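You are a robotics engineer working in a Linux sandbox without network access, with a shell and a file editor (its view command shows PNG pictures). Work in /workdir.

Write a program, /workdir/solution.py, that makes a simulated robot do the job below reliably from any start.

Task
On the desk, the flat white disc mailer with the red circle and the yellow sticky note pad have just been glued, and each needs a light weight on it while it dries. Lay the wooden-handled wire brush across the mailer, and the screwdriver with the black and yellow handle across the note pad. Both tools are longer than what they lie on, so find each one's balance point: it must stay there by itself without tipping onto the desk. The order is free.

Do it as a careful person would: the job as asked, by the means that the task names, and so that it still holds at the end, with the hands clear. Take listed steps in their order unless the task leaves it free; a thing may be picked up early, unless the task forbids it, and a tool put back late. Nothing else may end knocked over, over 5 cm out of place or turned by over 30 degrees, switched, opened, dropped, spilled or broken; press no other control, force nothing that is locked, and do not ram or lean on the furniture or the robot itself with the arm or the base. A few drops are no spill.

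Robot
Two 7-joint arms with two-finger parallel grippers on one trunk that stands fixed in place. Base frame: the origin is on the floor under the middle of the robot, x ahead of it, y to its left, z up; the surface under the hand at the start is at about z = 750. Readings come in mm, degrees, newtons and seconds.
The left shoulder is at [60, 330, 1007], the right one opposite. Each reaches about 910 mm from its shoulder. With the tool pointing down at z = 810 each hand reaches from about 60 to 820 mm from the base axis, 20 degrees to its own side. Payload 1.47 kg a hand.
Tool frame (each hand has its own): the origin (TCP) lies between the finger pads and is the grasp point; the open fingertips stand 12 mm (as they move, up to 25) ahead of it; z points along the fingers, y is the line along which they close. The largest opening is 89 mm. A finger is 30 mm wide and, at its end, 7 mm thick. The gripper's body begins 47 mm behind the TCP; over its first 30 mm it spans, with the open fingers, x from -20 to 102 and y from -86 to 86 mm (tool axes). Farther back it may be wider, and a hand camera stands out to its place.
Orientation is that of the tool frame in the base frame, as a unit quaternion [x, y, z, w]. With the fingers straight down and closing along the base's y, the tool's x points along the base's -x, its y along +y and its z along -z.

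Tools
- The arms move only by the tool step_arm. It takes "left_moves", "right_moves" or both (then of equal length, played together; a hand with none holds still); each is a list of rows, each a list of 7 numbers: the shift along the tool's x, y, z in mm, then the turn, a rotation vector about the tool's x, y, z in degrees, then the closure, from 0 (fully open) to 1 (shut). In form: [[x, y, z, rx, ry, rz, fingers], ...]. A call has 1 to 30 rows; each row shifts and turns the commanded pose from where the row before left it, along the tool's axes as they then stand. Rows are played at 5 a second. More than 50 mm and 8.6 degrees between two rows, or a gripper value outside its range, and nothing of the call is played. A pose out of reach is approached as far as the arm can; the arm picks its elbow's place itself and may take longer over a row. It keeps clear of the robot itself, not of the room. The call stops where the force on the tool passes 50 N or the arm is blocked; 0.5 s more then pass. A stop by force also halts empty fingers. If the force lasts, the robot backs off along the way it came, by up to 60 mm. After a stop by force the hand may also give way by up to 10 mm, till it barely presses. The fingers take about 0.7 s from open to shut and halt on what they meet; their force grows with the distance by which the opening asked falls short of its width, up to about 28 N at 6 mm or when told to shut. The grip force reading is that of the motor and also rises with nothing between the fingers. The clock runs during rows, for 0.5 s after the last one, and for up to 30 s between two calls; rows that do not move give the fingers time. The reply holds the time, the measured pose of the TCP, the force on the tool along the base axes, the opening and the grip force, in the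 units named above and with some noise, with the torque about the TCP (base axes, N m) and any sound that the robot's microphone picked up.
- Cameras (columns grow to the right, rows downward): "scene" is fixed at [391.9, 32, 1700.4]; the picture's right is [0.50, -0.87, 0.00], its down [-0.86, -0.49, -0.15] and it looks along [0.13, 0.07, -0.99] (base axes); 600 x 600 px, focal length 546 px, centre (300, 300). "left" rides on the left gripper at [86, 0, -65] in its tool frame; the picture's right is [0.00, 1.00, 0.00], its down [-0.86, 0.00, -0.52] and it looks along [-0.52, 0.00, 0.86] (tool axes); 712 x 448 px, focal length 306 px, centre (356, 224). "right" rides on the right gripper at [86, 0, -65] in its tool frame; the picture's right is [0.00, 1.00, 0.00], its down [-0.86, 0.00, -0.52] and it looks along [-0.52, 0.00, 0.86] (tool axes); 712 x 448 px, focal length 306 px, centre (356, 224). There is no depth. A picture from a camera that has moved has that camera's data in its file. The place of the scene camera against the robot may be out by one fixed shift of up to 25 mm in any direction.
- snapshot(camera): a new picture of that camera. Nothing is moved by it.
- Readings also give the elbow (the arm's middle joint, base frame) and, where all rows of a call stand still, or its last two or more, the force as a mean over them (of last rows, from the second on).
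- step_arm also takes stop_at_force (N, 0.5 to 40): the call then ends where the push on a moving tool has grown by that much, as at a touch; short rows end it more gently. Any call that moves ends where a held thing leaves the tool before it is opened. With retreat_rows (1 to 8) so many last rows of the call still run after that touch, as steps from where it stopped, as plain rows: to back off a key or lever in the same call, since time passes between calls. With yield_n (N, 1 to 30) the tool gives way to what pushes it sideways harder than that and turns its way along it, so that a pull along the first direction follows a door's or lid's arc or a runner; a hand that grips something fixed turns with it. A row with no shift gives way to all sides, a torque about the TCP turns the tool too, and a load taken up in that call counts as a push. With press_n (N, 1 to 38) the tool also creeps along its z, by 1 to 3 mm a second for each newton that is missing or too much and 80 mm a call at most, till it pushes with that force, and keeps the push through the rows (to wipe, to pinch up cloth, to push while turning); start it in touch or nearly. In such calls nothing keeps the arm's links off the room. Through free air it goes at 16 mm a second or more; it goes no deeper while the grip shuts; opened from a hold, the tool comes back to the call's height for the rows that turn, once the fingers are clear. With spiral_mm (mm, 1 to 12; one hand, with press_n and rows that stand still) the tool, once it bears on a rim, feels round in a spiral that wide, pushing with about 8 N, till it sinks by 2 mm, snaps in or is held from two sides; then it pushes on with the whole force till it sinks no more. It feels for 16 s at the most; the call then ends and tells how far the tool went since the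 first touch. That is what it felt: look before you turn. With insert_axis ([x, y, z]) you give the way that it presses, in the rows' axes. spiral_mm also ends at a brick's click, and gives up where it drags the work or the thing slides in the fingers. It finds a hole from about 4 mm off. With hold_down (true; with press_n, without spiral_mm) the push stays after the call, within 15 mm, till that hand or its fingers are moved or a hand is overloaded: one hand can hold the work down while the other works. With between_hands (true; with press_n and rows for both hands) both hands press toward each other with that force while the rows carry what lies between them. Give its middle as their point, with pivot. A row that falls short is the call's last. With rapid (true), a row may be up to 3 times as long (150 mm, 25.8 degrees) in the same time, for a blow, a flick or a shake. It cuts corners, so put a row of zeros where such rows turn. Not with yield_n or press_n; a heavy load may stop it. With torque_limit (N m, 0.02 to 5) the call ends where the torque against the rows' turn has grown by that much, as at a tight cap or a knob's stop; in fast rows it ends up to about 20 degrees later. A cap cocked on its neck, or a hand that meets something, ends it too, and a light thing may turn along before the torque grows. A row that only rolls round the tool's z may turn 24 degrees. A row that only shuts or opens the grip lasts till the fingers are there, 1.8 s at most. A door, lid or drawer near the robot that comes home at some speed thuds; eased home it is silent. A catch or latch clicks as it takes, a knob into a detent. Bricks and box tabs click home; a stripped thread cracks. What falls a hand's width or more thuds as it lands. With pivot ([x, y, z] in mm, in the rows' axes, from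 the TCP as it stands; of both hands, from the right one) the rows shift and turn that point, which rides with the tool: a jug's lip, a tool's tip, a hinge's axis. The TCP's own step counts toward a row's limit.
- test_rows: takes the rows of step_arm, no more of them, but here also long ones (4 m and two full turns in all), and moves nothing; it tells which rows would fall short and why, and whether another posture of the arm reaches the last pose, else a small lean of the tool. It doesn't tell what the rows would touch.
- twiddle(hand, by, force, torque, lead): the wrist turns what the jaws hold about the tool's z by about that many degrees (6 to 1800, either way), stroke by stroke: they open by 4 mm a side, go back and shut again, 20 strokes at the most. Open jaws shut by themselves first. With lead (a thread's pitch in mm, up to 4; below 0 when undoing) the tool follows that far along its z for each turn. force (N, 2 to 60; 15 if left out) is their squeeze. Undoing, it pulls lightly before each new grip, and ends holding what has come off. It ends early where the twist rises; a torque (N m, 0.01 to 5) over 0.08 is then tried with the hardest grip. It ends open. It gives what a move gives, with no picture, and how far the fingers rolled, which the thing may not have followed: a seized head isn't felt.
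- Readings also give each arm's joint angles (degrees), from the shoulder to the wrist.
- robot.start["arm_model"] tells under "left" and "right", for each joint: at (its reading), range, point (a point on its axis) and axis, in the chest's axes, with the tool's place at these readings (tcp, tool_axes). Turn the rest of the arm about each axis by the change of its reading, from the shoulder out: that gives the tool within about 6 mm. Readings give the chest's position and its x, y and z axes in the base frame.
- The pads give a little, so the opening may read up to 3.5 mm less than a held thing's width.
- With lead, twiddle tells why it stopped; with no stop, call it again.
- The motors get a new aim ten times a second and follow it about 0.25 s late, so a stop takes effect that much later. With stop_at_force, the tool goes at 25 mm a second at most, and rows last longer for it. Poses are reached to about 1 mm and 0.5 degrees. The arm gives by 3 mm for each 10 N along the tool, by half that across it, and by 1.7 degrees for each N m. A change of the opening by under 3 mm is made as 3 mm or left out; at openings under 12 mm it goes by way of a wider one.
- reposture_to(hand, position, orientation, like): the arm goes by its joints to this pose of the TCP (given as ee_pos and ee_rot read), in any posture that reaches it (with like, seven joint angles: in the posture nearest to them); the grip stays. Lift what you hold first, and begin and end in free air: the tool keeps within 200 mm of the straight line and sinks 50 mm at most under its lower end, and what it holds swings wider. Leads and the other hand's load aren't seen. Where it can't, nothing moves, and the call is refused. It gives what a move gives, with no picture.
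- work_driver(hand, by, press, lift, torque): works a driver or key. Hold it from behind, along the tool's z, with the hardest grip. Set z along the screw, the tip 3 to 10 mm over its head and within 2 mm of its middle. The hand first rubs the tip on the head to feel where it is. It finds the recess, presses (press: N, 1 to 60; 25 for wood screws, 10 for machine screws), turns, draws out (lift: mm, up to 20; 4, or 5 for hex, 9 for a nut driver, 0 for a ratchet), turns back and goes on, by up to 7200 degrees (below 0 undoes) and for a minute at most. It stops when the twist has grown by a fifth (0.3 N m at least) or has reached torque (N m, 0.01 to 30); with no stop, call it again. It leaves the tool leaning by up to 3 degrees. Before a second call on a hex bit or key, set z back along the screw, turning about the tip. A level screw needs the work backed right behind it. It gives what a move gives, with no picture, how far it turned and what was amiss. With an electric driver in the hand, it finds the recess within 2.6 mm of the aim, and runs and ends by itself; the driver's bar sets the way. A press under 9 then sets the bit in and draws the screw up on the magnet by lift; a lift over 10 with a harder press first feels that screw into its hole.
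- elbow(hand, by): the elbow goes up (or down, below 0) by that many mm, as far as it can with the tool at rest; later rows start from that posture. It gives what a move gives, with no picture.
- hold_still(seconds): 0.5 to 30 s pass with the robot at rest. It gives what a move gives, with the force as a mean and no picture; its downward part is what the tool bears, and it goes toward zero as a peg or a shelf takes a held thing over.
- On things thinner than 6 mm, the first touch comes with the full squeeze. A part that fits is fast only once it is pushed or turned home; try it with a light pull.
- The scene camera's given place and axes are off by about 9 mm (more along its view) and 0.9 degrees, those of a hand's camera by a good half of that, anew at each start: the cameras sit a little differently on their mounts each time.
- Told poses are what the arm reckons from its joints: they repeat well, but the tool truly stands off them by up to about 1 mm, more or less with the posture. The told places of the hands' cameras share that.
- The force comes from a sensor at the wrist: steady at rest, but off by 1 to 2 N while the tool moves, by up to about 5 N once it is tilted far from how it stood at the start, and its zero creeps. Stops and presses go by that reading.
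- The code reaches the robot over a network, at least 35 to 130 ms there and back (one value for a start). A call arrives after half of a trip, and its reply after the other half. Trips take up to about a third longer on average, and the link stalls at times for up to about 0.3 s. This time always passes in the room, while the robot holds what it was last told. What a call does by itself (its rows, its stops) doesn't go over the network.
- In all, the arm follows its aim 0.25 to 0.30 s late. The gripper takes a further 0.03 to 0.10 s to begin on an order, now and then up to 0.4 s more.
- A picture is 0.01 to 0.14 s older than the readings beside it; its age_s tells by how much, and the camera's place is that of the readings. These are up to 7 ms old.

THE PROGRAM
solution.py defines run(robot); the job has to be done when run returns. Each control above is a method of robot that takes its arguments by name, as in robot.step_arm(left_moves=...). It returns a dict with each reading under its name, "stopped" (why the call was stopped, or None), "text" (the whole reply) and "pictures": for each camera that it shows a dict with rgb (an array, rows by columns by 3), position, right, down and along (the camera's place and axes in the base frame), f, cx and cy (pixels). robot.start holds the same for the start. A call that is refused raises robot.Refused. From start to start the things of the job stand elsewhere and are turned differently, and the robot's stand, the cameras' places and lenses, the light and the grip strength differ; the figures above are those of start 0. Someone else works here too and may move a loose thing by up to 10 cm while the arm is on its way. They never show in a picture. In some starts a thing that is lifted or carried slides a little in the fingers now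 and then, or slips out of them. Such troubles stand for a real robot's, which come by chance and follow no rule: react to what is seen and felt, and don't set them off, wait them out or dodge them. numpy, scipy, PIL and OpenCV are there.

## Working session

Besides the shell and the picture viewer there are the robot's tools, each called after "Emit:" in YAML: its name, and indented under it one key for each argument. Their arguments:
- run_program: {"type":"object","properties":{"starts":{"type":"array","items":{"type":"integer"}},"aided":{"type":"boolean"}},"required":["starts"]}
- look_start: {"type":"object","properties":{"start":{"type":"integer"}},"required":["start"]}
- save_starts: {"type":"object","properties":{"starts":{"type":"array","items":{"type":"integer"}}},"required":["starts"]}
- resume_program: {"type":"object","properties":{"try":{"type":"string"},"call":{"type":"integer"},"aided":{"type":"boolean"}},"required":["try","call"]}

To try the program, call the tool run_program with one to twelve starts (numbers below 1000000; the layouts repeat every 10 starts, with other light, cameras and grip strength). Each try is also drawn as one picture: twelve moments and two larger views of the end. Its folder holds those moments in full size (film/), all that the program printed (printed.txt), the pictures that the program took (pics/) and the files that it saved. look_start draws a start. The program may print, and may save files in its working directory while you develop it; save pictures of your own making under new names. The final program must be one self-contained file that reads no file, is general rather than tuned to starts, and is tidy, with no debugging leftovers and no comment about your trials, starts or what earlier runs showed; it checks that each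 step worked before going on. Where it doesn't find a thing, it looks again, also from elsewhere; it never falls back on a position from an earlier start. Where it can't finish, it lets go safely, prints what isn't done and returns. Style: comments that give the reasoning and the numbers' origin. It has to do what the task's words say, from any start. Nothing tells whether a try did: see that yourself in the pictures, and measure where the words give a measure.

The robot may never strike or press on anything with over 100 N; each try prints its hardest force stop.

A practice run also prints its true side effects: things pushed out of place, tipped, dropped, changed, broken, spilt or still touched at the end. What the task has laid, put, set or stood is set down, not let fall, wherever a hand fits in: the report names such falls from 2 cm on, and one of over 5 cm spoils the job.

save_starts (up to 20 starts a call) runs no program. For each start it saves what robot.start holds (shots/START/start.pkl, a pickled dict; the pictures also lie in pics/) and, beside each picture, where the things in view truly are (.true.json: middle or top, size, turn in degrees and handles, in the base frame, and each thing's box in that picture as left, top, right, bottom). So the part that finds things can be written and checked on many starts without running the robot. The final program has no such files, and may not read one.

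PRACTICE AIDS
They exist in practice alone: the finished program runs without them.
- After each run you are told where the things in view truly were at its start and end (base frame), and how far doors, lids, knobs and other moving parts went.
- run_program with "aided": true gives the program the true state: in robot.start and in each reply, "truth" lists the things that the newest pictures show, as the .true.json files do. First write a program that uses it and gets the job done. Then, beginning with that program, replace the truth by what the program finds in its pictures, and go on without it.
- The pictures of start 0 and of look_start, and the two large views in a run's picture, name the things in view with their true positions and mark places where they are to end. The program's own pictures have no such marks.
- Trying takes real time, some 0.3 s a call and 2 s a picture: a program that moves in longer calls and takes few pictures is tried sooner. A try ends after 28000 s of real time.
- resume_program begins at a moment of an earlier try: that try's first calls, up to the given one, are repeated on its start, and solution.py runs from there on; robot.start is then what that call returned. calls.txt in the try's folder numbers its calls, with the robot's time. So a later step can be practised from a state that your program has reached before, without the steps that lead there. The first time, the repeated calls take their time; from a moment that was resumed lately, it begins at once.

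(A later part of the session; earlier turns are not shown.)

Emit:
run_program:
  starts: [100,101,102,103,104,105,106,107,108,109]

```text
start 100: the program ran to its end; ended at 152 s after 96 calls; force stops 0; side effects: none; picture: runs/012_start100/film.png
truly, at the start (base frame, mm): flat screwdriver middle [469.0, 165.0, 765.0], turned 92.0 degrees; sticky note pad middle [448.0, -13.0, 753.0], turned -44.0 degrees; wire brush middle [742.0, 184.0, 770.0], turned -10.0 degrees; disc mailer middle [712.0, 30.0, 756.0], turned 116.0 degrees; audio mixer mic level knob middle [583.0, -130.0, 788.0], turned to 0.0 degrees (shut 0.0, open 270.0); audio mixer mic pan knob middle [608.0, -130.0, 791.0], turned to 135.0 degrees (shut 0.0, open 270.0); audio mixer guest level knob middle [583.0, -168.0, 788.0], turned to 0.0 degrees (shut 0.0, open 270.0); audio mixer mic bass knob middle [633.0, -130.0, 794.0], turned to 135.0 degrees (shut 0.0, open 270.0); audio mixer guest pan knob middle [608.0, -168.0, 791.0], turned to 135.0 degrees (shut 0.0, open 270.0); audio mixer guest bass knob middle [633.0, -168.0, 794.0], turned to 135.0 degrees (shut 0.0, open 270.0); audio mixer mic treble knob middle [659.0, -130.0, 797.0], turned to 135.0 degrees (shut 0.0, open 270.0); audio mixer deck level knob middle [583.0, -206.0, 788.0], turned to 0.0 degrees (shut 0.0, open 270.0); audio mixer deck pan knob middle [608.0, -206.0, 791.0], turned to 135.0 degrees (shut 0.0, open 270.0); audio mixer guest treble knob middle [659.0, -168.0, 797.0], turned to 135.0 degrees (shut 0.0, open 270.0); audio mixer mic gain knob middle [684.0, -130.0, 800.0], turned to 0.0 degrees (shut 0.0, open 270.0); audio mixer deck bass knob middle [633.0, -206.0, 794.0],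 turned to 135.0 degrees (shut 0.0, open 270.0)
truly, at the end (base frame, mm): flat screwdriver middle [448.0, -79.0, 771.0], turned 148.0 degrees; sticky note pad middle [455.0, -105.0, 753.0], turned -36.0 degrees; wire brush middle [677.0, 36.0, 782.0], turned -10.0 degrees; disc mailer middle [712.0, 30.0, 756.0], turned 116.0 degrees; remote control power key middle [714.0, 423.0, 976.0], slid to -0.0 (shut 0.0, open 3.0)
truly, parts that move: audio mixer mic level knob turns from 0 (shut) to 270 (open) degrees: 0 at the start, 0 to 0 on the way, 0 at the end; audio mixer mic pan knob turns from 0 (shut) to 270 (open) degrees: 135 at the start, 135 to 135 on the way, 135 at the end; audio mixer guest level knob turns from 0 (shut) to 270 (open) degrees: 0 at the start, 0 to 0 on the way, 0 at the end; audio mixer mic bass knob turns from 0 (shut) to 270 (open) degrees: 135 at the start, 135 to 135 on the way, 135 at the end; audio mixer guest pan knob turns from 0 (shut) to 270 (open) degrees: 135 at the start, 135 to 135 on the way, 135 at the end; audio mixer guest bass knob turns from 0 (shut) to 270 (open) degrees: 135 at the start, 135 to 135 on the way, 135 at the end; audio mixer mic treble knob turns from 0 (shut) to 270 (open) degrees: 135 at the start, 135 to 135 on the way, 135 at the end; audio mixer deck level knob turns from 0 (shut) to 270 (open) degrees: 0 at the start, 0 to 0 on the way, 0 at the end
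Done: the screwdriver across the note pad.
Done: the wire brush across the disc mailer.

start 101: the program ran to its end; ended at 155 s after 99 calls; force stops 0; side effects: none; picture: runs/012_start101/film.png
truly, at the start (base frame, mm): flat screwdriver middle [389.0, 116.0, 765.0], turned 81.0 degrees; sticky note pad middle [400.0, -300.0, 753.0], turned 73.0 degrees; wire brush middle [506.0, 99.0, 770.0], turned -114.0 degrees; disc mailer middle [697.0, -8.0, 756.0], turned 11.0 degrees; audio mixer deck level knob middle [533.0, -256.0, 788.0], turned to 0.0 degrees (shut 0.0, open 270.0); audio mixer guest level knob middle [533.0, -218.0, 788.0], turned to 0.0 degrees (shut 0.0, open 270.0); audio mixer computer level knob middle [533.0, -294.0, 788.0], turned to 135.0 degrees (shut 0.0, open 270.0); audio mixer mic level knob middle [533.0, -180.0, 788.0], turned to 0.0 degrees (shut 0.0, open 270.0); audio mixer deck pan knob middle [558.0, -256.0, 791.0], turned to 135.0 degrees (shut 0.0, open 270.0); audio mixer guest pan knob middle [558.0, -218.0, 791.0], turned to 135.0 degrees (shut 0.0, open 270.0); audio mixer computer pan knob middle [558.0, -294.0, 791.0], turned to 135.0 degrees (shut 0.0, open 270.0); audio mixer mic pan knob middle [558.0, -180.0, 791.0], turned to 135.0 degrees (shut 0.0, open 270.0); audio mixer deck bass knob middle [583.0, -256.0, 794.0], turned to 135.0 degrees (shut 0.0, open 270.0); audio mixer guest bass knob middle [583.0, -218.0, 794.0], turned to 135.0 degrees (shut 0.0, open 270.0); audio mixer computer bass knob middle [583.0, -294.0, 794.0], turned to 135.0 degrees (shut 0.0, open 270.0); audio mixer mic bass knob middle [583.0, -180.0, 794.0], turned to 135.0 degrees (shut 0.0, open 270.0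)
truly, at the end (base frame, mm): flat screwdriver middle [393.0, -277.0, 771.0], turned 68.0 degrees; sticky note pad middle [400.0, -300.0, 753.0], turned 73.0 degrees; wire brush middle [710.0, 26.0, 782.0], turned -110.0 degrees; disc mailer middle [697.0, -8.0, 756.0], turned 11.0 degrees; audio mixer main fader middle [559.0, -372.0, 792.0], slid to 30.0 (shut 0.0, open 60.0); audio mixer computer level knob middle [533.0, -294.0, 788.0], turned to 135.0 degrees (shut 0.0, open 270.0); audio mixer computer pan knob middle [558.0, -294.0, 791.0], turned to 135.0 degrees (shut 0.0, open 270.0); audio mixer deck level knob middle [533.0, -256.0, 788.0], turned to 0.0 degrees (shut 0.0, open 270.0); audio mixer computer bass knob middle [583.0, -294.0, 794.0], turned to 135.0 degrees (shut 0.0, open 270.0); audio mixer deck pan knob middle [558.0, -256.0, 791.0], turned to 135.0 degrees (shut 0.0, open 270.0)
truly, parts that move: audio mixer deck level knob turns from 0 (shut) to 270 (open) degrees: 0 at the start, 0 to 0 on the way, 0 at the end; audio mixer guest level knob turns from 0 (shut) to 270 (open) degrees: 0 at the start, 0 to 0 on the way, 0 at the end; audio mixer computer level knob turns from 0 (shut) to 270 (open) degrees: 135 at the start, 135 to 135 on the way, 135 at the end; audio mixer mic level knob turns from 0 (shut) to 270 (open) degrees: 0 at the start, 0 to 0 on the way, 0 at the end; audio mixer deck pan knob turns from 0 (shut) to 270 (open) degrees: 135 at the start, 135 to 135 on the way, 135 at the end; audio mixer guest pan knob turns from 0 (shut) to 270 (open) degrees: 135 at the start, 135 to 135 on the way, 135 at the end; audio mixer computer pan knob turns from 0 (shut) to 270 (open) degrees: 135 at the start, 135 to 135 on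 the way, 135 at the end; audio mixer mic pan knob turns from 0 (shut) to 270 (open) degrees: 135 at the start, 135 to 135 on the way, 135 at the end
Done: the screwdriver across the note pad.
Done: the wire brush across the disc mailer.

start 102: the program ran to its end; ended at 184 s after 117 calls; force stops 0; side effects: none; picture: runs/012_start102/film.png
truly, at the start (base frame, mm): flat screwdriver middle [483.0, 131.0, 765.0], turned -173.0 degrees; sticky note pad middle [469.0, -189.0, 753.0], turned -74.0 degrees; wire brush middle [803.0, 134.0, 770.0], turned -9.0 degrees; disc mailer middle [689.0, -41.0, 756.0], turned 108.0 degrees; audio mixer mic level knob middle [583.0, -180.0, 788.0], turned to 0.0 degrees (shut 0.0, open 270.0); audio mixer guest level knob middle [583.0, -218.0, 788.0], turned to 0.0 degrees (shut 0.0, open 270.0); audio mixer mic pan knob middle [608.0, -180.0, 791.0], turned to 135.0 degrees (shut 0.0, open 270.0); audio mixer deck level knob middle [583.0, -256.0, 788.0], turned to 0.0 degrees (shut 0.0, open 270.0); audio mixer guest pan knob middle [608.0, -218.0, 791.0], turned to 135.0 degrees (shut 0.0, open 270.0); audio mixer deck pan knob middle [608.0, -256.0, 791.0], turned to 135.0 degrees (shut 0.0, open 270.0); audio mixer mic bass knob middle [633.0, -180.0, 794.0], turned to 135.0 degrees (shut 0.0, open 270.0); audio mixer computer level knob middle [583.0, -294.0, 788.0], turned to 135.0 degrees (shut 0.0, open 270.0); audio mixer guest bass knob middle [633.0, -218.0, 794.0], turned to 135.0 degrees (shut 0.0, open 270.0); audio mixer deck bass knob middle [633.0, -256.0, 794.0], turned to 135.0 degrees (shut 0.0, open 270.0); audio mixer computer pan knob middle [608.0, -294.0, 791.0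], turned to 135.0 degrees (shut 0.0, open 270.0); audio mixer mic treble knob middle [659.0, -180.0, 797.0], turned to 135.0 degrees (shut 0.0, open 270.0)
truly, at the end (base frame, mm): flat screwdriver middle [484.0, -204.0, 763.0], turned -90.0 degrees; sticky note pad middle [469.0, -189.0, 753.0], turned -74.0 degrees; wire brush middle [658.0, -37.0, 782.0], turned -10.0 degrees; disc mailer middle [689.0, -41.0, 756.0], turned 108.0 degrees; audio mixer main fader middle [609.0, -372.0, 792.0], slid to 30.0 (shut 0.0, open 60.0); audio mixer computer level knob middle [583.0, -294.0, 788.0], turned to 135.0 degrees (shut 0.0, open 270.0)
truly, parts that move: audio mixer mic level knob turns from 0 (shut) to 270 (open) degrees: 0 at the start, 0 to 0 on the way, 0 at the end; audio mixer guest level knob turns from 0 (shut) to 270 (open) degrees: 0 at the start, 0 to 0 on the way, 0 at the end; audio mixer mic pan knob turns from 0 (shut) to 270 (open) degrees: 135 at the start, 135 to 135 on the way, 135 at the end; audio mixer deck level knob turns from 0 (shut) to 270 (open) degrees: 0 at the start, 0 to 0 on the way, 0 at the end; audio mixer guest pan knob turns from 0 (shut) to 270 (open) degrees: 135 at the start, 135 to 135 on the way, 135 at the end; audio mixer deck pan knob turns from 0 (shut) to 270 (open) degrees: 135 at the start, 135 to 135 on the way, 135 at the end; audio mixer mic bass knob turns from 0 (shut) to 270 (open) degrees: 135 at the start, 135 to 135 on the way, 135 at the end; audio mixer computer level knob turns from 0 (shut) to 270 (open) degrees: 135 at the start, 135 to 135 on the way, 135 at the end
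Done: the screwdriver across the note pad.
Done: the wire brush across the disc mailer.

start 103: the program ran to its end; ended at 150 s after 106 calls; force stops 0; side effects: none; picture: runs/012_start103/film.png
truly, at the start (base frame, mm): flat screwdriver middle [387.0, 106.0, 765.0], turned 91.0 degrees; sticky note pad middle [351.0, -159.0, 753.0], turned -34.0 degrees; wire brush middle [629.0, 202.0, 770.0], turned 11.0 degrees; disc mailer middle [521.0, 54.0, 756.0], turned -174.0 degrees; audio mixer mic level knob middle [483.0, -130.0, 788.0], turned to 0.0 degrees (shut 0.0, open 270.0); audio mixer mic pan knob middle [508.0, -130.0, 791.0], turned to 135.0 degrees (shut 0.0, open 270.0); audio mixer mic bass knob middle [533.0, -130.0, 794.0], turned to 135.0 degrees (shut 0.0, open 270.0); audio mixer guest level knob middle [483.0, -168.0, 788.0], turned to 0.0 degrees (shut 0.0, open 270.0); audio mixer guest pan knob middle [508.0, -168.0, 791.0], turned to 135.0 degrees (shut 0.0, open 270.0); audio mixer mic treble knob middle [559.0, -130.0, 797.0], turned to 135.0 degrees (shut 0.0, open 270.0); audio mixer guest bass knob middle [533.0, -168.0, 794.0], turned to 135.0 degrees (shut 0.0, open 270.0); audio mixer guest treble knob middle [559.0, -168.0, 797.0], turned to 135.0 degrees (shut 0.0, open 270.0); audio mixer deck level knob middle [483.0, -206.0, 788.0], turned to 0.0 degrees (shut 0.0, open 270.0); audio mixer mic gain knob middle [584.0, -130.0, 800.0], turned to 0.0 degrees (shut 0.0, open 270.0); audio mixer deck pan knob middle [508.0, -206.0, 791.0], turned to 135.0 degrees (shut 0.0, open 270.0); audio mixer deck bass knob middle [533.0, -206.0, 794.0], turned to 135.0 degrees (shut 0.0, open 270.0)
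truly, at the end (base frame, mm): flat screwdriver middle [343.0, -138.0, 771.0], turned 151.0 degrees; sticky note pad middle [351.0, -159.0, 753.0], turned -34.0 degrees; wire brush middle [492.0, 47.0, 782.0], turned 10.0 degrees; disc mailer middle [521.0, 54.0, 756.0], turned -174.0 degrees; remote control power key middle [614.0, 423.0, 976.0], slid to -0.0 (shut 0.0, open 3.0); audio mixer main fader middle [509.0, -322.0, 792.0], slid to 30.0 (shut 0.0, open 60.0); audio mixer computer level knob middle [483.0, -244.0, 788.0], turned to 135.0 degrees (shut 0.0, open 270.0); audio mixer computer pan knob middle [508.0, -244.0, 791.0], turned to 135.0 degrees (shut 0.0, open 270.0); remote control middle [685.0, 410.0, 963.0], turned 80.0 degrees; audio mixer phones knob middle [579.0, -322.0, 799.0], turned to 0.0 degrees (shut 0.0, open 270.0); audio mixer deck level knob middle [483.0, -206.0, 788.0], turned to 0.0 degrees (shut 0.0, open 270.0); audio mixer computer bass knob middle [533.0, -244.0, 794.0], turned to 135.0 degrees (shut 0.0, open 270.0); audio mixer deck pan knob middle [508.0, -206.0, 791.0], turned to 135.0 degrees (shut 0.0, open 270.0); audio mixer phantom key middle [582.0, -287.0, 796.0], slid to -0.0 (shut 0.0, open 3.0); audio mixer computer treble knob middle [559.0, -244.0, 797.0], turned to 135.0 degrees (shut 0.0, open 270.0)
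truly, parts that move: audio mixer mic level knob turns from 0 (shut) to 270 (open) degrees: 0 at the start, 0 to 0 on the way, 0 at the end; audio mixer mic pan knob turns from 0 (shut) to 270 (open) degrees: 135 at the start, 135 to 135 on the way, 135 at the end; audio mixer mic bass knob turns from 0 (shut) to 270 (open) degrees: 135 at the start, 135 to 135 on the way, 135 at the end; audio mixer guest level knob turns from 0 (shut) to 270 (open) degrees: 0 at the start, 0 to 0 on the way, 0 at the end; audio mixer guest pan knob turns from 0 (shut) to 270 (open) degrees: 135 at the start, 135 to 135 on the way, 135 at the end; audio mixer mic treble knob turns from 0 (shut) to 270 (open) degrees: 135 at the start, 135 to 135 on the way, 135 at the end; audio mixer guest bass knob turns from 0 (shut) to 270 (open) degrees: 135 at the start, 135 to 135 on the way, 135 at the end; audio mixer guest treble knob turns from 0 (shut) to 270 (open) degrees: 135 at the start, 135 to 135 on the way, 135 at the end
Done: the screwdriver across the note pad.
Done: the wire brush across the disc mailer.

start 104: the program ran to its end; ended at 187 s after 130 calls; force stops 0; side effects: none; picture: runs/012_start104/film.png
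truly, at the start (base frame, mm): flat screwdriver middle [442.0, 39.0, 765.0], turned -110.0 degrees; sticky note pad middle [488.0, -270.0, 753.0], turned 95.0 degrees; wire brush middle [775.0, 186.0, 770.0], turned 7.0 degrees; disc mailer middle [586.0, 41.0, 756.0], turned 177.0 degrees; audio mixer guest level knob middle [583.0, -168.0, 788.0], turned to 0.0 degrees (shut 0.0, open 270.0); audio mixer deck level knob middle [583.0, -206.0, 788.0], turned to 0.0 degrees (shut 0.0, open 270.0); audio mixer mic level knob middle [583.0, -130.0, 788.0], turned to 0.0 degrees (shut 0.0, open 270.0); audio mixer computer level knob middle [583.0, -244.0, 788.0], turned to 135.0 degrees (shut 0.0, open 270.0); audio mixer guest pan knob middle [608.0, -168.0, 791.0], turned to 135.0 degrees (shut 0.0, open 270.0); audio mixer deck pan knob middle [608.0, -206.0, 791.0], turned to 135.0 degrees (shut 0.0, open 270.0); audio mixer mic pan knob middle [608.0, -130.0, 791.0], turned to 135.0 degrees (shut 0.0, open 270.0); audio mixer computer pan knob middle [608.0, -244.0, 791.0], turned to 135.0 degrees (shut 0.0, open 270.0); audio mixer guest bass knob middle [633.0, -168.0, 794.0], turned to 135.0 degrees (shut 0.0, open 270.0); audio mixer deck bass knob middle [633.0, -206.0, 794.0], turned to 135.0 degrees (shut 0.0, open 270.0); audio mixer mic bass knob middle [633.0, -130.0, 794.0], turned to 135.0 degrees (shut 0.0, open 270.0); audio mixer computer bass knob middle [633.0, -244.0, 794.0], turned to 135.0 degrees (shut 0.0, open 270.0)
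truly, at the end (base frame, mm): flat screwdriver middle [481.0, -288.0, 771.0], turned -67.0 degrees; sticky note pad middle [488.0, -270.0, 753.0], turned 95.0 degrees; wire brush middle [549.0, 34.0, 782.0], turned 10.0 degrees; disc mailer middle [586.0, 41.0, 756.0], turned 177.0 degrees; remote control power key middle [714.0, 423.0, 976.0], slid to -0.0 (shut 0.0, open 3.0)
truly, parts that move: audio mixer guest level knob turns from 0 (shut) to 270 (open) degrees: 0 at the start, 0 to 0 on the way, 0 at the end; audio mixer deck level knob turns from 0 (shut) to 270 (open) degrees: 0 at the start, 0 to 0 on the way, 0 at the end; audio mixer mic level knob turns from 0 (shut) to 270 (open) degrees: 0 at the start, 0 to 0 on the way, 0 at the end; audio mixer computer level knob turns from 0 (shut) to 270 (open) degrees: 135 at the start, 135 to 135 on the way, 135 at the end; audio mixer guest pan knob turns from 0 (shut) to 270 (open) degrees: 135 at the start, 135 to 135 on the way, 135 at the end; audio mixer deck pan knob turns from 0 (shut) to 270 (open) degrees: 135 at the start, 135 to 135 on the way, 135 at the end; audio mixer mic pan knob turns from 0 (shut) to 270 (open) degrees: 135 at the start, 135 to 135 on the way, 135 at the end; audio mixer computer pan knob turns from 0 (shut) to 270 (open) degrees: 135 at the start, 135 to 135 on the way, 135 at the end
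Done: the screwdriver across the note pad.
Done: the wire brush across the disc mailer.

start 105: the program ran to its end; ended at 156 s after 100 calls; force stops 0; side effects: none; picture: runs/012_start105/film.png
truly, at the start (base frame, mm): flat screwdriver middle [339.0, 66.0, 765.0], turned -70.0 degrees; sticky note pad middle [428.0, -96.0, 753.0], turned 98.0 degrees; wire brush middle [624.0, 147.0, 770.0], turned -6.0 degrees; disc mailer middle [597.0, -41.0, 756.0], turned 97.0 degrees; audio mixer mic level knob middle [483.0, -180.0, 788.0], turned to 0.0 degrees (shut 0.0, open 270.0); audio mixer mic pan knob middle [508.0, -180.0, 791.0], turned to 135.0 degrees (shut 0.0, open 270.0); audio mixer mic bass knob middle [533.0, -180.0, 794.0], turned to 135.0 degrees (shut 0.0, open 270.0); audio mixer guest level knob middle [483.0, -218.0, 788.0], turned to 0.0 degrees (shut 0.0, open 270.0); audio mixer guest pan knob middle [508.0, -218.0, 791.0], turned to 135.0 degrees (shut 0.0, open 270.0); remote control input key middle [651.0, 366.0, 976.0], slid to -0.0 (shut 0.0, open 3.0); audio mixer mic treble knob middle [559.0, -180.0, 797.0], turned to 135.0 degrees (shut 0.0, open 270.0); audio mixer guest bass knob middle [533.0, -218.0, 794.0], turned to 135.0 degrees (shut 0.0, open 270.0); audio mixer deck level knob middle [483.0, -256.0, 788.0], turned to 0.0 degrees (shut 0.0, open 270.0); audio mixer guest treble knob middle [559.0, -218.0, 797.0], turned to 135.0 degrees (shut 0.0, open 270.0); audio mixer mic gain knob middle [584.0, -180.0, 800.0], turned to 0.0 degrees (shut 0.0, open 270.0); audio mixer deck pan knob middle [508.0, -256.0, 791.0], turned to 135.0 degrees (shut 0.0, open 270.0)
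truly, at the end (base frame, mm): flat screwdriver middle [419.0, -118.0, 771.0], turned -76.0 degrees; sticky note pad middle [428.0, -97.0, 753.0], turned 98.0 degrees; wire brush middle [561.0, -35.0, 782.0], turned -10.0 degrees; disc mailer middle [597.0, -41.0, 756.0], turned 97.0 degrees; remote control power key middle [614.0, 373.0, 976.0], slid to -0.0 (shut 0.0, open 3.0); audio mixer main fader middle [509.0, -372.0, 792.0], slid to 30.0 (shut 0.0, open 60.0); audio mixer computer level knob middle [483.0, -294.0, 788.0], turned to 135.0 degrees (shut 0.0, open 270.0); remote control input key middle [651.0, 366.0, 976.0], slid to -0.0 (shut 0.0, open 3.0); audio mixer computer pan knob middle [508.0, -294.0, 791.0], turned to 135.0 degrees (shut 0.0, open 270.0); audio mixer deck level knob middle [483.0, -256.0, 788.0], turned to 0.0 degrees (shut 0.0, open 270.0); audio mixer computer bass knob middle [533.0, -294.0, 794.0], turned to 135.0 degrees (shut 0.0, open 270.0); audio mixer deck pan knob middle [508.0, -256.0, 791.0], turned to 135.0 degrees (shut 0.0, open 270.0); audio mixer guest level knob middle [483.0, -218.0, 788.0], turned to 0.0 degrees (shut 0.0, open 270.0); audio mixer computer treble knob middle [559.0, -294.0, 797.0], turned to 135.0 degrees (shut 0.0, open 270.0); remote control louder key middle [685.0, 360.0, 976.0], slid to -0.0 (shut 0.0, open 3.0); audio mixer deck bass knob middle [533.0, -256.0, 794.0], turned to 135.0 degrees (shut 0.0, open 270.0)
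truly, parts that move: audio mixer mic level knob turns from 0 (shut) to 270 (open) degrees: 0 at the start, 0 to 0 on the way, 0 at the end; audio mixer mic pan knob turns from 0 (shut) to 270 (open) degrees: 135 at the start, 135 to 135 on the way, 135 at the end; audio mixer mic bass knob turns from 0 (shut) to 270 (open) degrees: 135 at the start, 135 to 135 on the way, 135 at the end; audio mixer guest level knob turns from 0 (shut) to 270 (open) degrees: 0 at the start, 0 to 0 on the way, 0 at the end; audio mixer guest pan knob turns from 0 (shut) to 270 (open) degrees: 135 at the start, 135 to 135 on the way, 135 at the end; remote control input key slides from 0 (shut) to 3 (open) mm: -0 at the start, -0 to -0 on the way, -0 at the end; audio mixer mic treble knob turns from 0 (shut) to 270 (open) degrees: 135 at the start, 135 to 135 on the way, 135 at the end; audio mixer guest bass knob turns from 0 (shut) to 270 (open) degrees: 135 at the start, 135 to 135 on the way, 135 at the end
Done: the screwdriver across the note pad.
Done: the wire brush across the disc mailer.

start 106: the program ran to its end; ended at 283 s after 162 calls; force stops 0; side effects: none; picture: runs/012_start106/film.png
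truly, at the start (base frame, mm): flat screwdriver middle [396.0, -21.0, 765.0], turned 79.0 degrees; sticky note pad middle [446.0, -320.0, 753.0], turned -62.0 degrees; wire brush middle [719.0, 117.0, 770.0], turned -179.0 degrees; disc mailer middle [599.0, -67.0, 756.0], turned 36.0 degrees; audio mixer computer bass knob middle [583.0, -344.0, 794.0], turned to 135.0 degrees (shut 0.0, open 270.0); audio mixer computer pan knob middle [558.0, -344.0, 791.0], turned to 135.0 degrees (shut 0.0, open 270.0); audio mixer computer treble knob middle [609.0, -344.0, 797.0], turned to 135.0 degrees (shut 0.0, open 270.0); audio mixer computer level knob middle [533.0, -344.0, 788.0], turned to 135.0 degrees (shut 0.0, open 270.0); audio mixer deck bass knob middle [583.0, -306.0, 794.0], turned to 135.0 degrees (shut 0.0, open 270.0); audio mixer deck pan knob middle [558.0, -306.0, 791.0], turned to 135.0 degrees (shut 0.0, open 270.0); audio mixer deck treble knob middle [609.0, -306.0, 797.0], turned to 135.0 degrees (shut 0.0, open 270.0); audio mixer computer gain knob middle [634.0, -344.0, 800.0], turned to 135.0 degrees (shut 0.0, open 270.0); audio mixer deck level knob middle [533.0, -306.0, 788.0], turned to 0.0 degrees (shut 0.0, open 270.0); mixer computer plug middle [684.0, -344.0, 832.0], turned -90.0 degrees; audio mixer main fader middle [559.0, -422.0, 792.0], slid to 30.0 (shut 0.0, open 60.0); mixer output plug middle [684.0, -387.0, 832.0], turned -90.0 degrees
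truly, at the end (base frame, mm): flat screwdriver middle [464.0, -334.0, 771.0], turned -77.0 degrees; sticky note pad middle [446.0, -320.0, 753.0], turned -62.0 degrees; wire brush middle [637.0, -67.0, 782.0], turned -180.0 degrees; disc mailer middle [599.0, -67.0, 756.0], turned 36.0 degrees; audio mixer computer level knob middle [533.0, -344.0, 788.0], turned to 135.0 degrees (shut 0.0, open 270.0); audio mixer main fader middle [559.0, -422.0, 792.0], slid to 30.0 (shut 0.0, open 60.0); audio mixer deck level knob middle [533.0, -306.0, 788.0], turned to 0.0 degrees (shut 0.0, open 270.0); audio mixer computer pan knob middle [558.0, -344.0, 791.0], turned to 135.0 degrees (shut 0.0, open 270.0); audio mixer deck pan knob middle [558.0, -306.0, 791.0], turned to 135.0 degrees (shut 0.0, open 270.0); audio mixer guest level knob middle [533.0, -268.0, 788.0], turned to 0.0 degrees (shut 0.0, open 270.0); audio mixer computer bass knob middle [583.0, -344.0, 794.0], turned to 135.0 degrees (shut 0.0, open 270.0); audio mixer guest pan knob middle [558.0, -268.0, 791.0], turned to 135.0 degrees (shut 0.0, open 270.0); audio mixer deck bass knob middle [583.0, -306.0, 794.0], turned to 135.0 degrees (shut 0.0, open 270.0); audio mixer mic level knob middle [533.0, -230.0, 788.0], turned to 0.0 degrees (shut 0.0, open 270.0); audio mixer computer treble knob middle [609.0, -344.0, 797.0], turned to 135.0 degrees (shut 0.0, open 270.0); audio mixer phones knob middle [629.0, -422.0, 799.0], turned to 0.0 degrees (shut 0.0, open 270.0)
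truly, parts that move: audio mixer computer bass knob turns from 0 (shut) to 270 (open) degrees: 135 at the start, 135 to 135 on the way, 135 at the end; audio mixer computer pan knob turns from 0 (shut) to 270 (open) degrees: 135 at the start, 135 to 135 on the way, 135 at the end; audio mixer computer treble knob turns from 0 (shut) to 270 (open) degrees: 135 at the start, 135 to 135 on the way, 135 at the end; audio mixer computer level knob turns from 0 (shut) to 270 (open) degrees: 135 at the start, 135 to 135 on the way, 135 at the end; audio mixer deck bass knob turns from 0 (shut) to 270 (open) degrees: 135 at the start, 135 to 135 on the way, 135 at the end; audio mixer deck pan knob turns from 0 (shut) to 270 (open) degrees: 135 at the start, 135 to 135 on the way, 135 at the end; audio mixer deck treble knob turns from 0 (shut) to 270 (open) degrees: 135 at the start, 135 to 135 on the way, 135 at the end; audio mixer computer gain knob turns from 0 (shut) to 270 (open) degrees: 135 at the start, 135 to 135 on the way, 135 at the end
Setback: the right hand did not arrive (stopped in row 5 (right hand): the held thing left the tool; the commanded pose is now the measured one).
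Setback: the wire brush slid in the fingers.
Done: the screwdriver across the note pad.
Done: the wire brush across the disc mailer.

start 107: the program ran to its end; ended at 156 s after 102 calls; force stops 0; side effects: none; picture: runs/012_start107/film.png
truly, at the start (base frame, mm): flat screwdriver middle [470.0, 30.0, 765.0], turned 90.0 degrees; sticky note pad middle [461.0, -188.0, 753.0], turned 143.0 degrees; wire brush middle [706.0, 94.0, 770.0], turned -9.0 degrees; disc mailer middle [622.0, -32.0, 756.0], turned 180.0 degrees; audio mixer computer level knob middle [583.0, -294.0, 788.0], turned to 135.0 degrees (shut 0.0, open 270.0); audio mixer computer pan knob middle [608.0, -294.0, 791.0], turned to 135.0 degrees (shut 0.0, open 270.0); audio mixer main fader middle [609.0, -372.0, 792.0], slid to 30.0 (shut 0.0, open 60.0); audio mixer computer bass knob middle [633.0, -294.0, 794.0], turned to 135.0 degrees (shut 0.0, open 270.0); audio mixer deck level knob middle [583.0, -256.0, 788.0], turned to 0.0 degrees (shut 0.0, open 270.0); audio mixer deck pan knob middle [608.0, -256.0, 791.0], turned to 135.0 degrees (shut 0.0, open 270.0); audio mixer computer treble knob middle [659.0, -294.0, 797.0], turned to 135.0 degrees (shut 0.0, open 270.0); audio mixer deck bass knob middle [633.0, -256.0, 794.0], turned to 135.0 degrees (shut 0.0, open 270.0); audio mixer deck treble knob middle [659.0, -256.0, 797.0], turned to 135.0 degrees (shut 0.0, open 270.0); audio mixer guest level knob middle [583.0, -218.0, 788.0], turned to 0.0 degrees (shut 0.0, open 270.0); audio mixer computer gain knob middle [684.0, -294.0, 800.0], turned to 135.0 degrees (shut 0.0, open 270.0); audio mixer guest pan knob middle [608.0, -218.0, 791.0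], turned to 135.0 degrees (shut 0.0, open 270.0)
truly, at the end (base frame, mm): flat screwdriver middle [441.0, -185.0, 771.0], turned 128.0 degrees; sticky note pad middle [461.0, -188.0, 753.0], turned 143.0 degrees; wire brush middle [585.0, -25.0, 782.0], turned -10.0 degrees; disc mailer middle [622.0, -32.0, 756.0], turned 180.0 degrees; audio mixer main fader middle [609.0, -372.0, 792.0], slid to 30.0 (shut 0.0, open 60.0); audio mixer computer level knob middle [583.0, -294.0, 788.0], turned to 135.0 degrees (shut 0.0, open 270.0)
truly, parts that move: audio mixer computer level knob turns from 0 (shut) to 270 (open) degrees: 135 at the start, 135 to 135 on the way, 135 at the end; audio mixer computer pan knob turns from 0 (shut) to 270 (open) degrees: 135 at the start, 135 to 135 on the way, 135 at the end; audio mixer main fader slides from 0 (shut) to 60 (open) mm: 30 at the start, 30 to 30 on the way, 30 at the end; audio mixer computer bass knob turns from 0 (shut) to 270 (open) degrees: 135 at the start, 135 to 135 on the way, 135 at the end; audio mixer deck level knob turns from 0 (shut) to 270 (open) degrees: 0 at the start, 0 to 0 on the way, 0 at the end; audio mixer deck pan knob turns from 0 (shut) to 270 (open) degrees: 135 at the start, 135 to 135 on the way, 135 at the end; audio mixer computer treble knob turns from 0 (shut) to 270 (open) degrees: 135 at the start, 135 to 135 on the way, 135 at the end; audio mixer deck bass knob turns from 0 (shut) to 270 (open) degrees: 135 at the start, 135 to 135 on the way, 135 at the end
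Done: the screwdriver across the note pad.
Done: the wire brush across the disc mailer.

start 108: the program ran to its end; ended at 192 s after 120 calls; force stops 0; side effects: none; picture: runs/012_start108/film.png
truly, at the start (base frame, mm): flat screwdriver middle [405.0, -58.0, 765.0], turned -82.0 degrees; sticky note pad middle [387.0, -350.0, 753.0], turned 23.0 degrees; wire brush middle [616.0, 156.0, 770.0], turned 0.0 degrees; disc mailer middle [588.0, -15.0, 756.0], turned -158.0 degrees; audio mixer deck level knob middle [533.0, -256.0, 788.0], turned to 0.0 degrees (shut 0.0, open 270.0); audio mixer computer level knob middle [533.0, -294.0, 788.0], turned to 135.0 degrees (shut 0.0, open 270.0); audio mixer guest level knob middle [533.0, -218.0, 788.0], turned to 0.0 degrees (shut 0.0, open 270.0); audio mixer deck pan knob middle [558.0, -256.0, 791.0], turned to 135.0 degrees (shut 0.0, open 270.0); audio mixer computer pan knob middle [558.0, -294.0, 791.0], turned to 135.0 degrees (shut 0.0, open 270.0); audio mixer mic level knob middle [533.0, -180.0, 788.0], turned to 0.0 degrees (shut 0.0, open 270.0); audio mixer guest pan knob middle [558.0, -218.0, 791.0], turned to 135.0 degrees (shut 0.0, open 270.0); audio mixer deck bass knob middle [583.0, -256.0, 794.0], turned to 135.0 degrees (shut 0.0, open 270.0); audio mixer mic pan knob middle [558.0, -180.0, 791.0], turned to 135.0 degrees (shut 0.0, open 270.0); audio mixer computer bass knob middle [583.0, -294.0, 794.0], turned to 135.0 degrees (shut 0.0, open 270.0); audio mixer guest bass knob middle [583.0, -218.0, 794.0], turned to 135.0 degrees (shut 0.0, open 270.0); audio mixer main fader middle [559.0, -372.0, 792.0], slid to 30.0 (shut 0.0, open 60.0)
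truly, at the end (base frame, mm): flat screwdriver middle [362.0, -349.0, 771.0], turned -143.0 degrees; sticky note pad middle [387.0, -350.0, 753.0], turned 23.0 degrees; wire brush middle [553.0, -17.0, 782.0], turned 0.0 degrees; disc mailer middle [588.0, -15.0, 756.0], turned -158.0 degrees; remote control power key middle [664.0, 373.0, 976.0], slid to -0.0 (shut 0.0, open 3.0); audio mixer main fader middle [559.0, -372.0, 792.0], slid to 30.0 (shut 0.0, open 60.0); audio mixer computer level knob middle [533.0, -294.0, 788.0], turned to 135.0 degrees (shut 0.0, open 270.0); audio mixer computer pan knob middle [558.0, -294.0, 791.0], turned to 135.0 degrees (shut 0.0, open 270.0); audio mixer deck level knob middle [533.0, -256.0, 788.0], turned to 0.0 degrees (shut 0.0, open 270.0); audio mixer computer bass knob middle [583.0, -294.0, 794.0], turned to 135.0 degrees (shut 0.0, open 270.0); audio mixer deck pan knob middle [558.0, -256.0, 791.0], turned to 135.0 degrees (shut 0.0, open 270.0)
truly, parts that move: audio mixer deck level knob turns from 0 (shut) to 270 (open) degrees: 0 at the start, 0 to 0 on the way, 0 at the end; audio mixer computer level knob turns from 0 (shut) to 270 (open) degrees: 135 at the start, 135 to 135 on the way, 135 at the end; audio mixer guest level knob turns from 0 (shut) to 270 (open) degrees: 0 at the start, 0 to 0 on the way, 0 at the end; audio mixer deck pan knob turns from 0 (shut) to 270 (open) degrees: 135 at the start, 135 to 135 on the way, 135 at the end; audio mixer computer pan knob turns from 0 (shut) to 270 (open) degrees: 135 at the start, 135 to 135 on the way, 135 at the end; audio mixer mic level knob turns from 0 (shut) to 270 (open) degrees: 0 at the start, 0 to 0 on the way, 0 at the end; audio mixer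 guest pan knob turns from 0 (shut) to 270 (open) degrees: 135 at the start, 135 to 135 on the way, 135 at the end; audio mixer deck bass knob turns from 0 (shut) to 270 (open) degrees: 135 at the start, 135 to 135 on the way, 135 at the end
Done: the screwdriver across the note pad.
Done: the wire brush across the disc mailer.

start 109: the program ran to its end; ended at 180 s after 108 calls; force stops 0; side effects: none; picture: runs/012_start109/film.png
truly, at the start (base frame, mm): flat screwdriver middle [420.0, 30.0, 765.0], turned 90.0 degrees; sticky note pad middle [437.0, -184.0, 753.0], turned -26.0 degrees; wire brush middle [729.0, 125.0, 770.0], turned -179.0 degrees; disc mailer middle [643.0, -13.0, 756.0], turned 149.0 degrees; audio mixer mic level knob middle [533.0, -180.0, 788.0], turned to 0.0 degrees (shut 0.0, open 270.0); audio mixer guest level knob middle [533.0, -218.0, 788.0], turned to 0.0 degrees (shut 0.0, open 270.0); audio mixer mic pan knob middle [558.0, -180.0, 791.0], turned to 135.0 degrees (shut 0.0, open 270.0); audio mixer guest pan knob middle [558.0, -218.0, 791.0], turned to 135.0 degrees (shut 0.0, open 270.0); audio mixer deck level knob middle [533.0, -256.0, 788.0], turned to 0.0 degrees (shut 0.0, open 270.0); audio mixer mic bass knob middle [583.0, -180.0, 794.0], turned to 135.0 degrees (shut 0.0, open 270.0); audio mixer deck pan knob middle [558.0, -256.0, 791.0], turned to 135.0 degrees (shut 0.0, open 270.0); audio mixer guest bass knob middle [583.0, -218.0, 794.0], turned to 135.0 degrees (shut 0.0, open 270.0); audio mixer computer level knob middle [533.0, -294.0, 788.0], turned to 135.0 degrees (shut 0.0, open 270.0); audio mixer mic treble knob middle [609.0, -180.0, 797.0], turned to 135.0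 degrees (shut 0.0, open 270.0); audio mixer deck bass knob middle [583.0, -256.0, 794.0], turned to 135.0 degrees (shut 0.0, open 270.0); audio mixer guest treble knob middle [609.0, -218.0, 797.0], turned to 135.0 degrees (shut 0.0, open 270.0)
truly, at the end (base frame, mm): flat screwdriver middle [441.0, -180.0, 772.0], turned -61.0 degrees; sticky note pad middle [437.0, -185.0, 753.0], turned -27.0 degrees; wire brush middle [680.0, -15.0, 782.0], turned -180.0 degrees; disc mailer middle [643.0, -13.0, 756.0], turned 149.0 degrees; audio mixer main fader middle [559.0, -372.0, 792.0], slid to 30.0 (shut 0.0, open 60.0); audio mixer computer level knob middle [533.0, -294.0, 788.0], turned to 135.0 degrees (shut 0.0, open 270.0); audio mixer computer pan knob middle [558.0, -294.0, 791.0], turned to 135.0 degrees (shut 0.0, open 270.0); audio mixer deck level knob middle [533.0, -256.0, 788.0], turned to 0.0 degrees (shut 0.0, open 270.0); audio mixer computer bass knob middle [583.0, -294.0, 794.0], turned to 135.0 degrees (shut 0.0, open 270.0); audio mixer deck pan knob middle [558.0, -256.0, 791.0], turned to 135.0 degrees (shut 0.0, open 270.0)
truly, parts that move: audio mixer mic level knob turns from 0 (shut) to 270 (open) degrees: 0 at the start, 0 to 0 on the way, 0 at the end; audio mixer guest level knob turns from 0 (shut) to 270 (open) degrees: 0 at the start, 0 to 0 on the way, 0 at the end; audio mixer mic pan knob turns from 0 (shut) to 270 (open) degrees: 135 at the start, 135 to 135 on the way, 135 at the end; audio mixer guest pan knob turns from 0 (shut) to 270 (open) degrees: 135 at the start, 135 to 135 on the way, 135 at the end; audio mixer deck level knob turns from 0 (shut) to 270 (open) degrees: 0 at the start, 0 to 0 on the way,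 0 at the end; audio mixer mic bass knob turns from 0 (shut) to 270 (open) degrees: 135 at the start, 135 to 135 on the way, 135 at the end; audio mixer deck pan knob turns from 0 (shut) to 270 (open) degrees: 135 at the start, 135 to 135 on the way, 135 at the end; audio mixer guest bass knob turns from 0 (shut) to 270 (open) degrees: 135 at the start, 135 to 135 on the way, 135 at the end
Done: the screwdriver across the note pad.
Done: the wire brush across the disc mailer.
```

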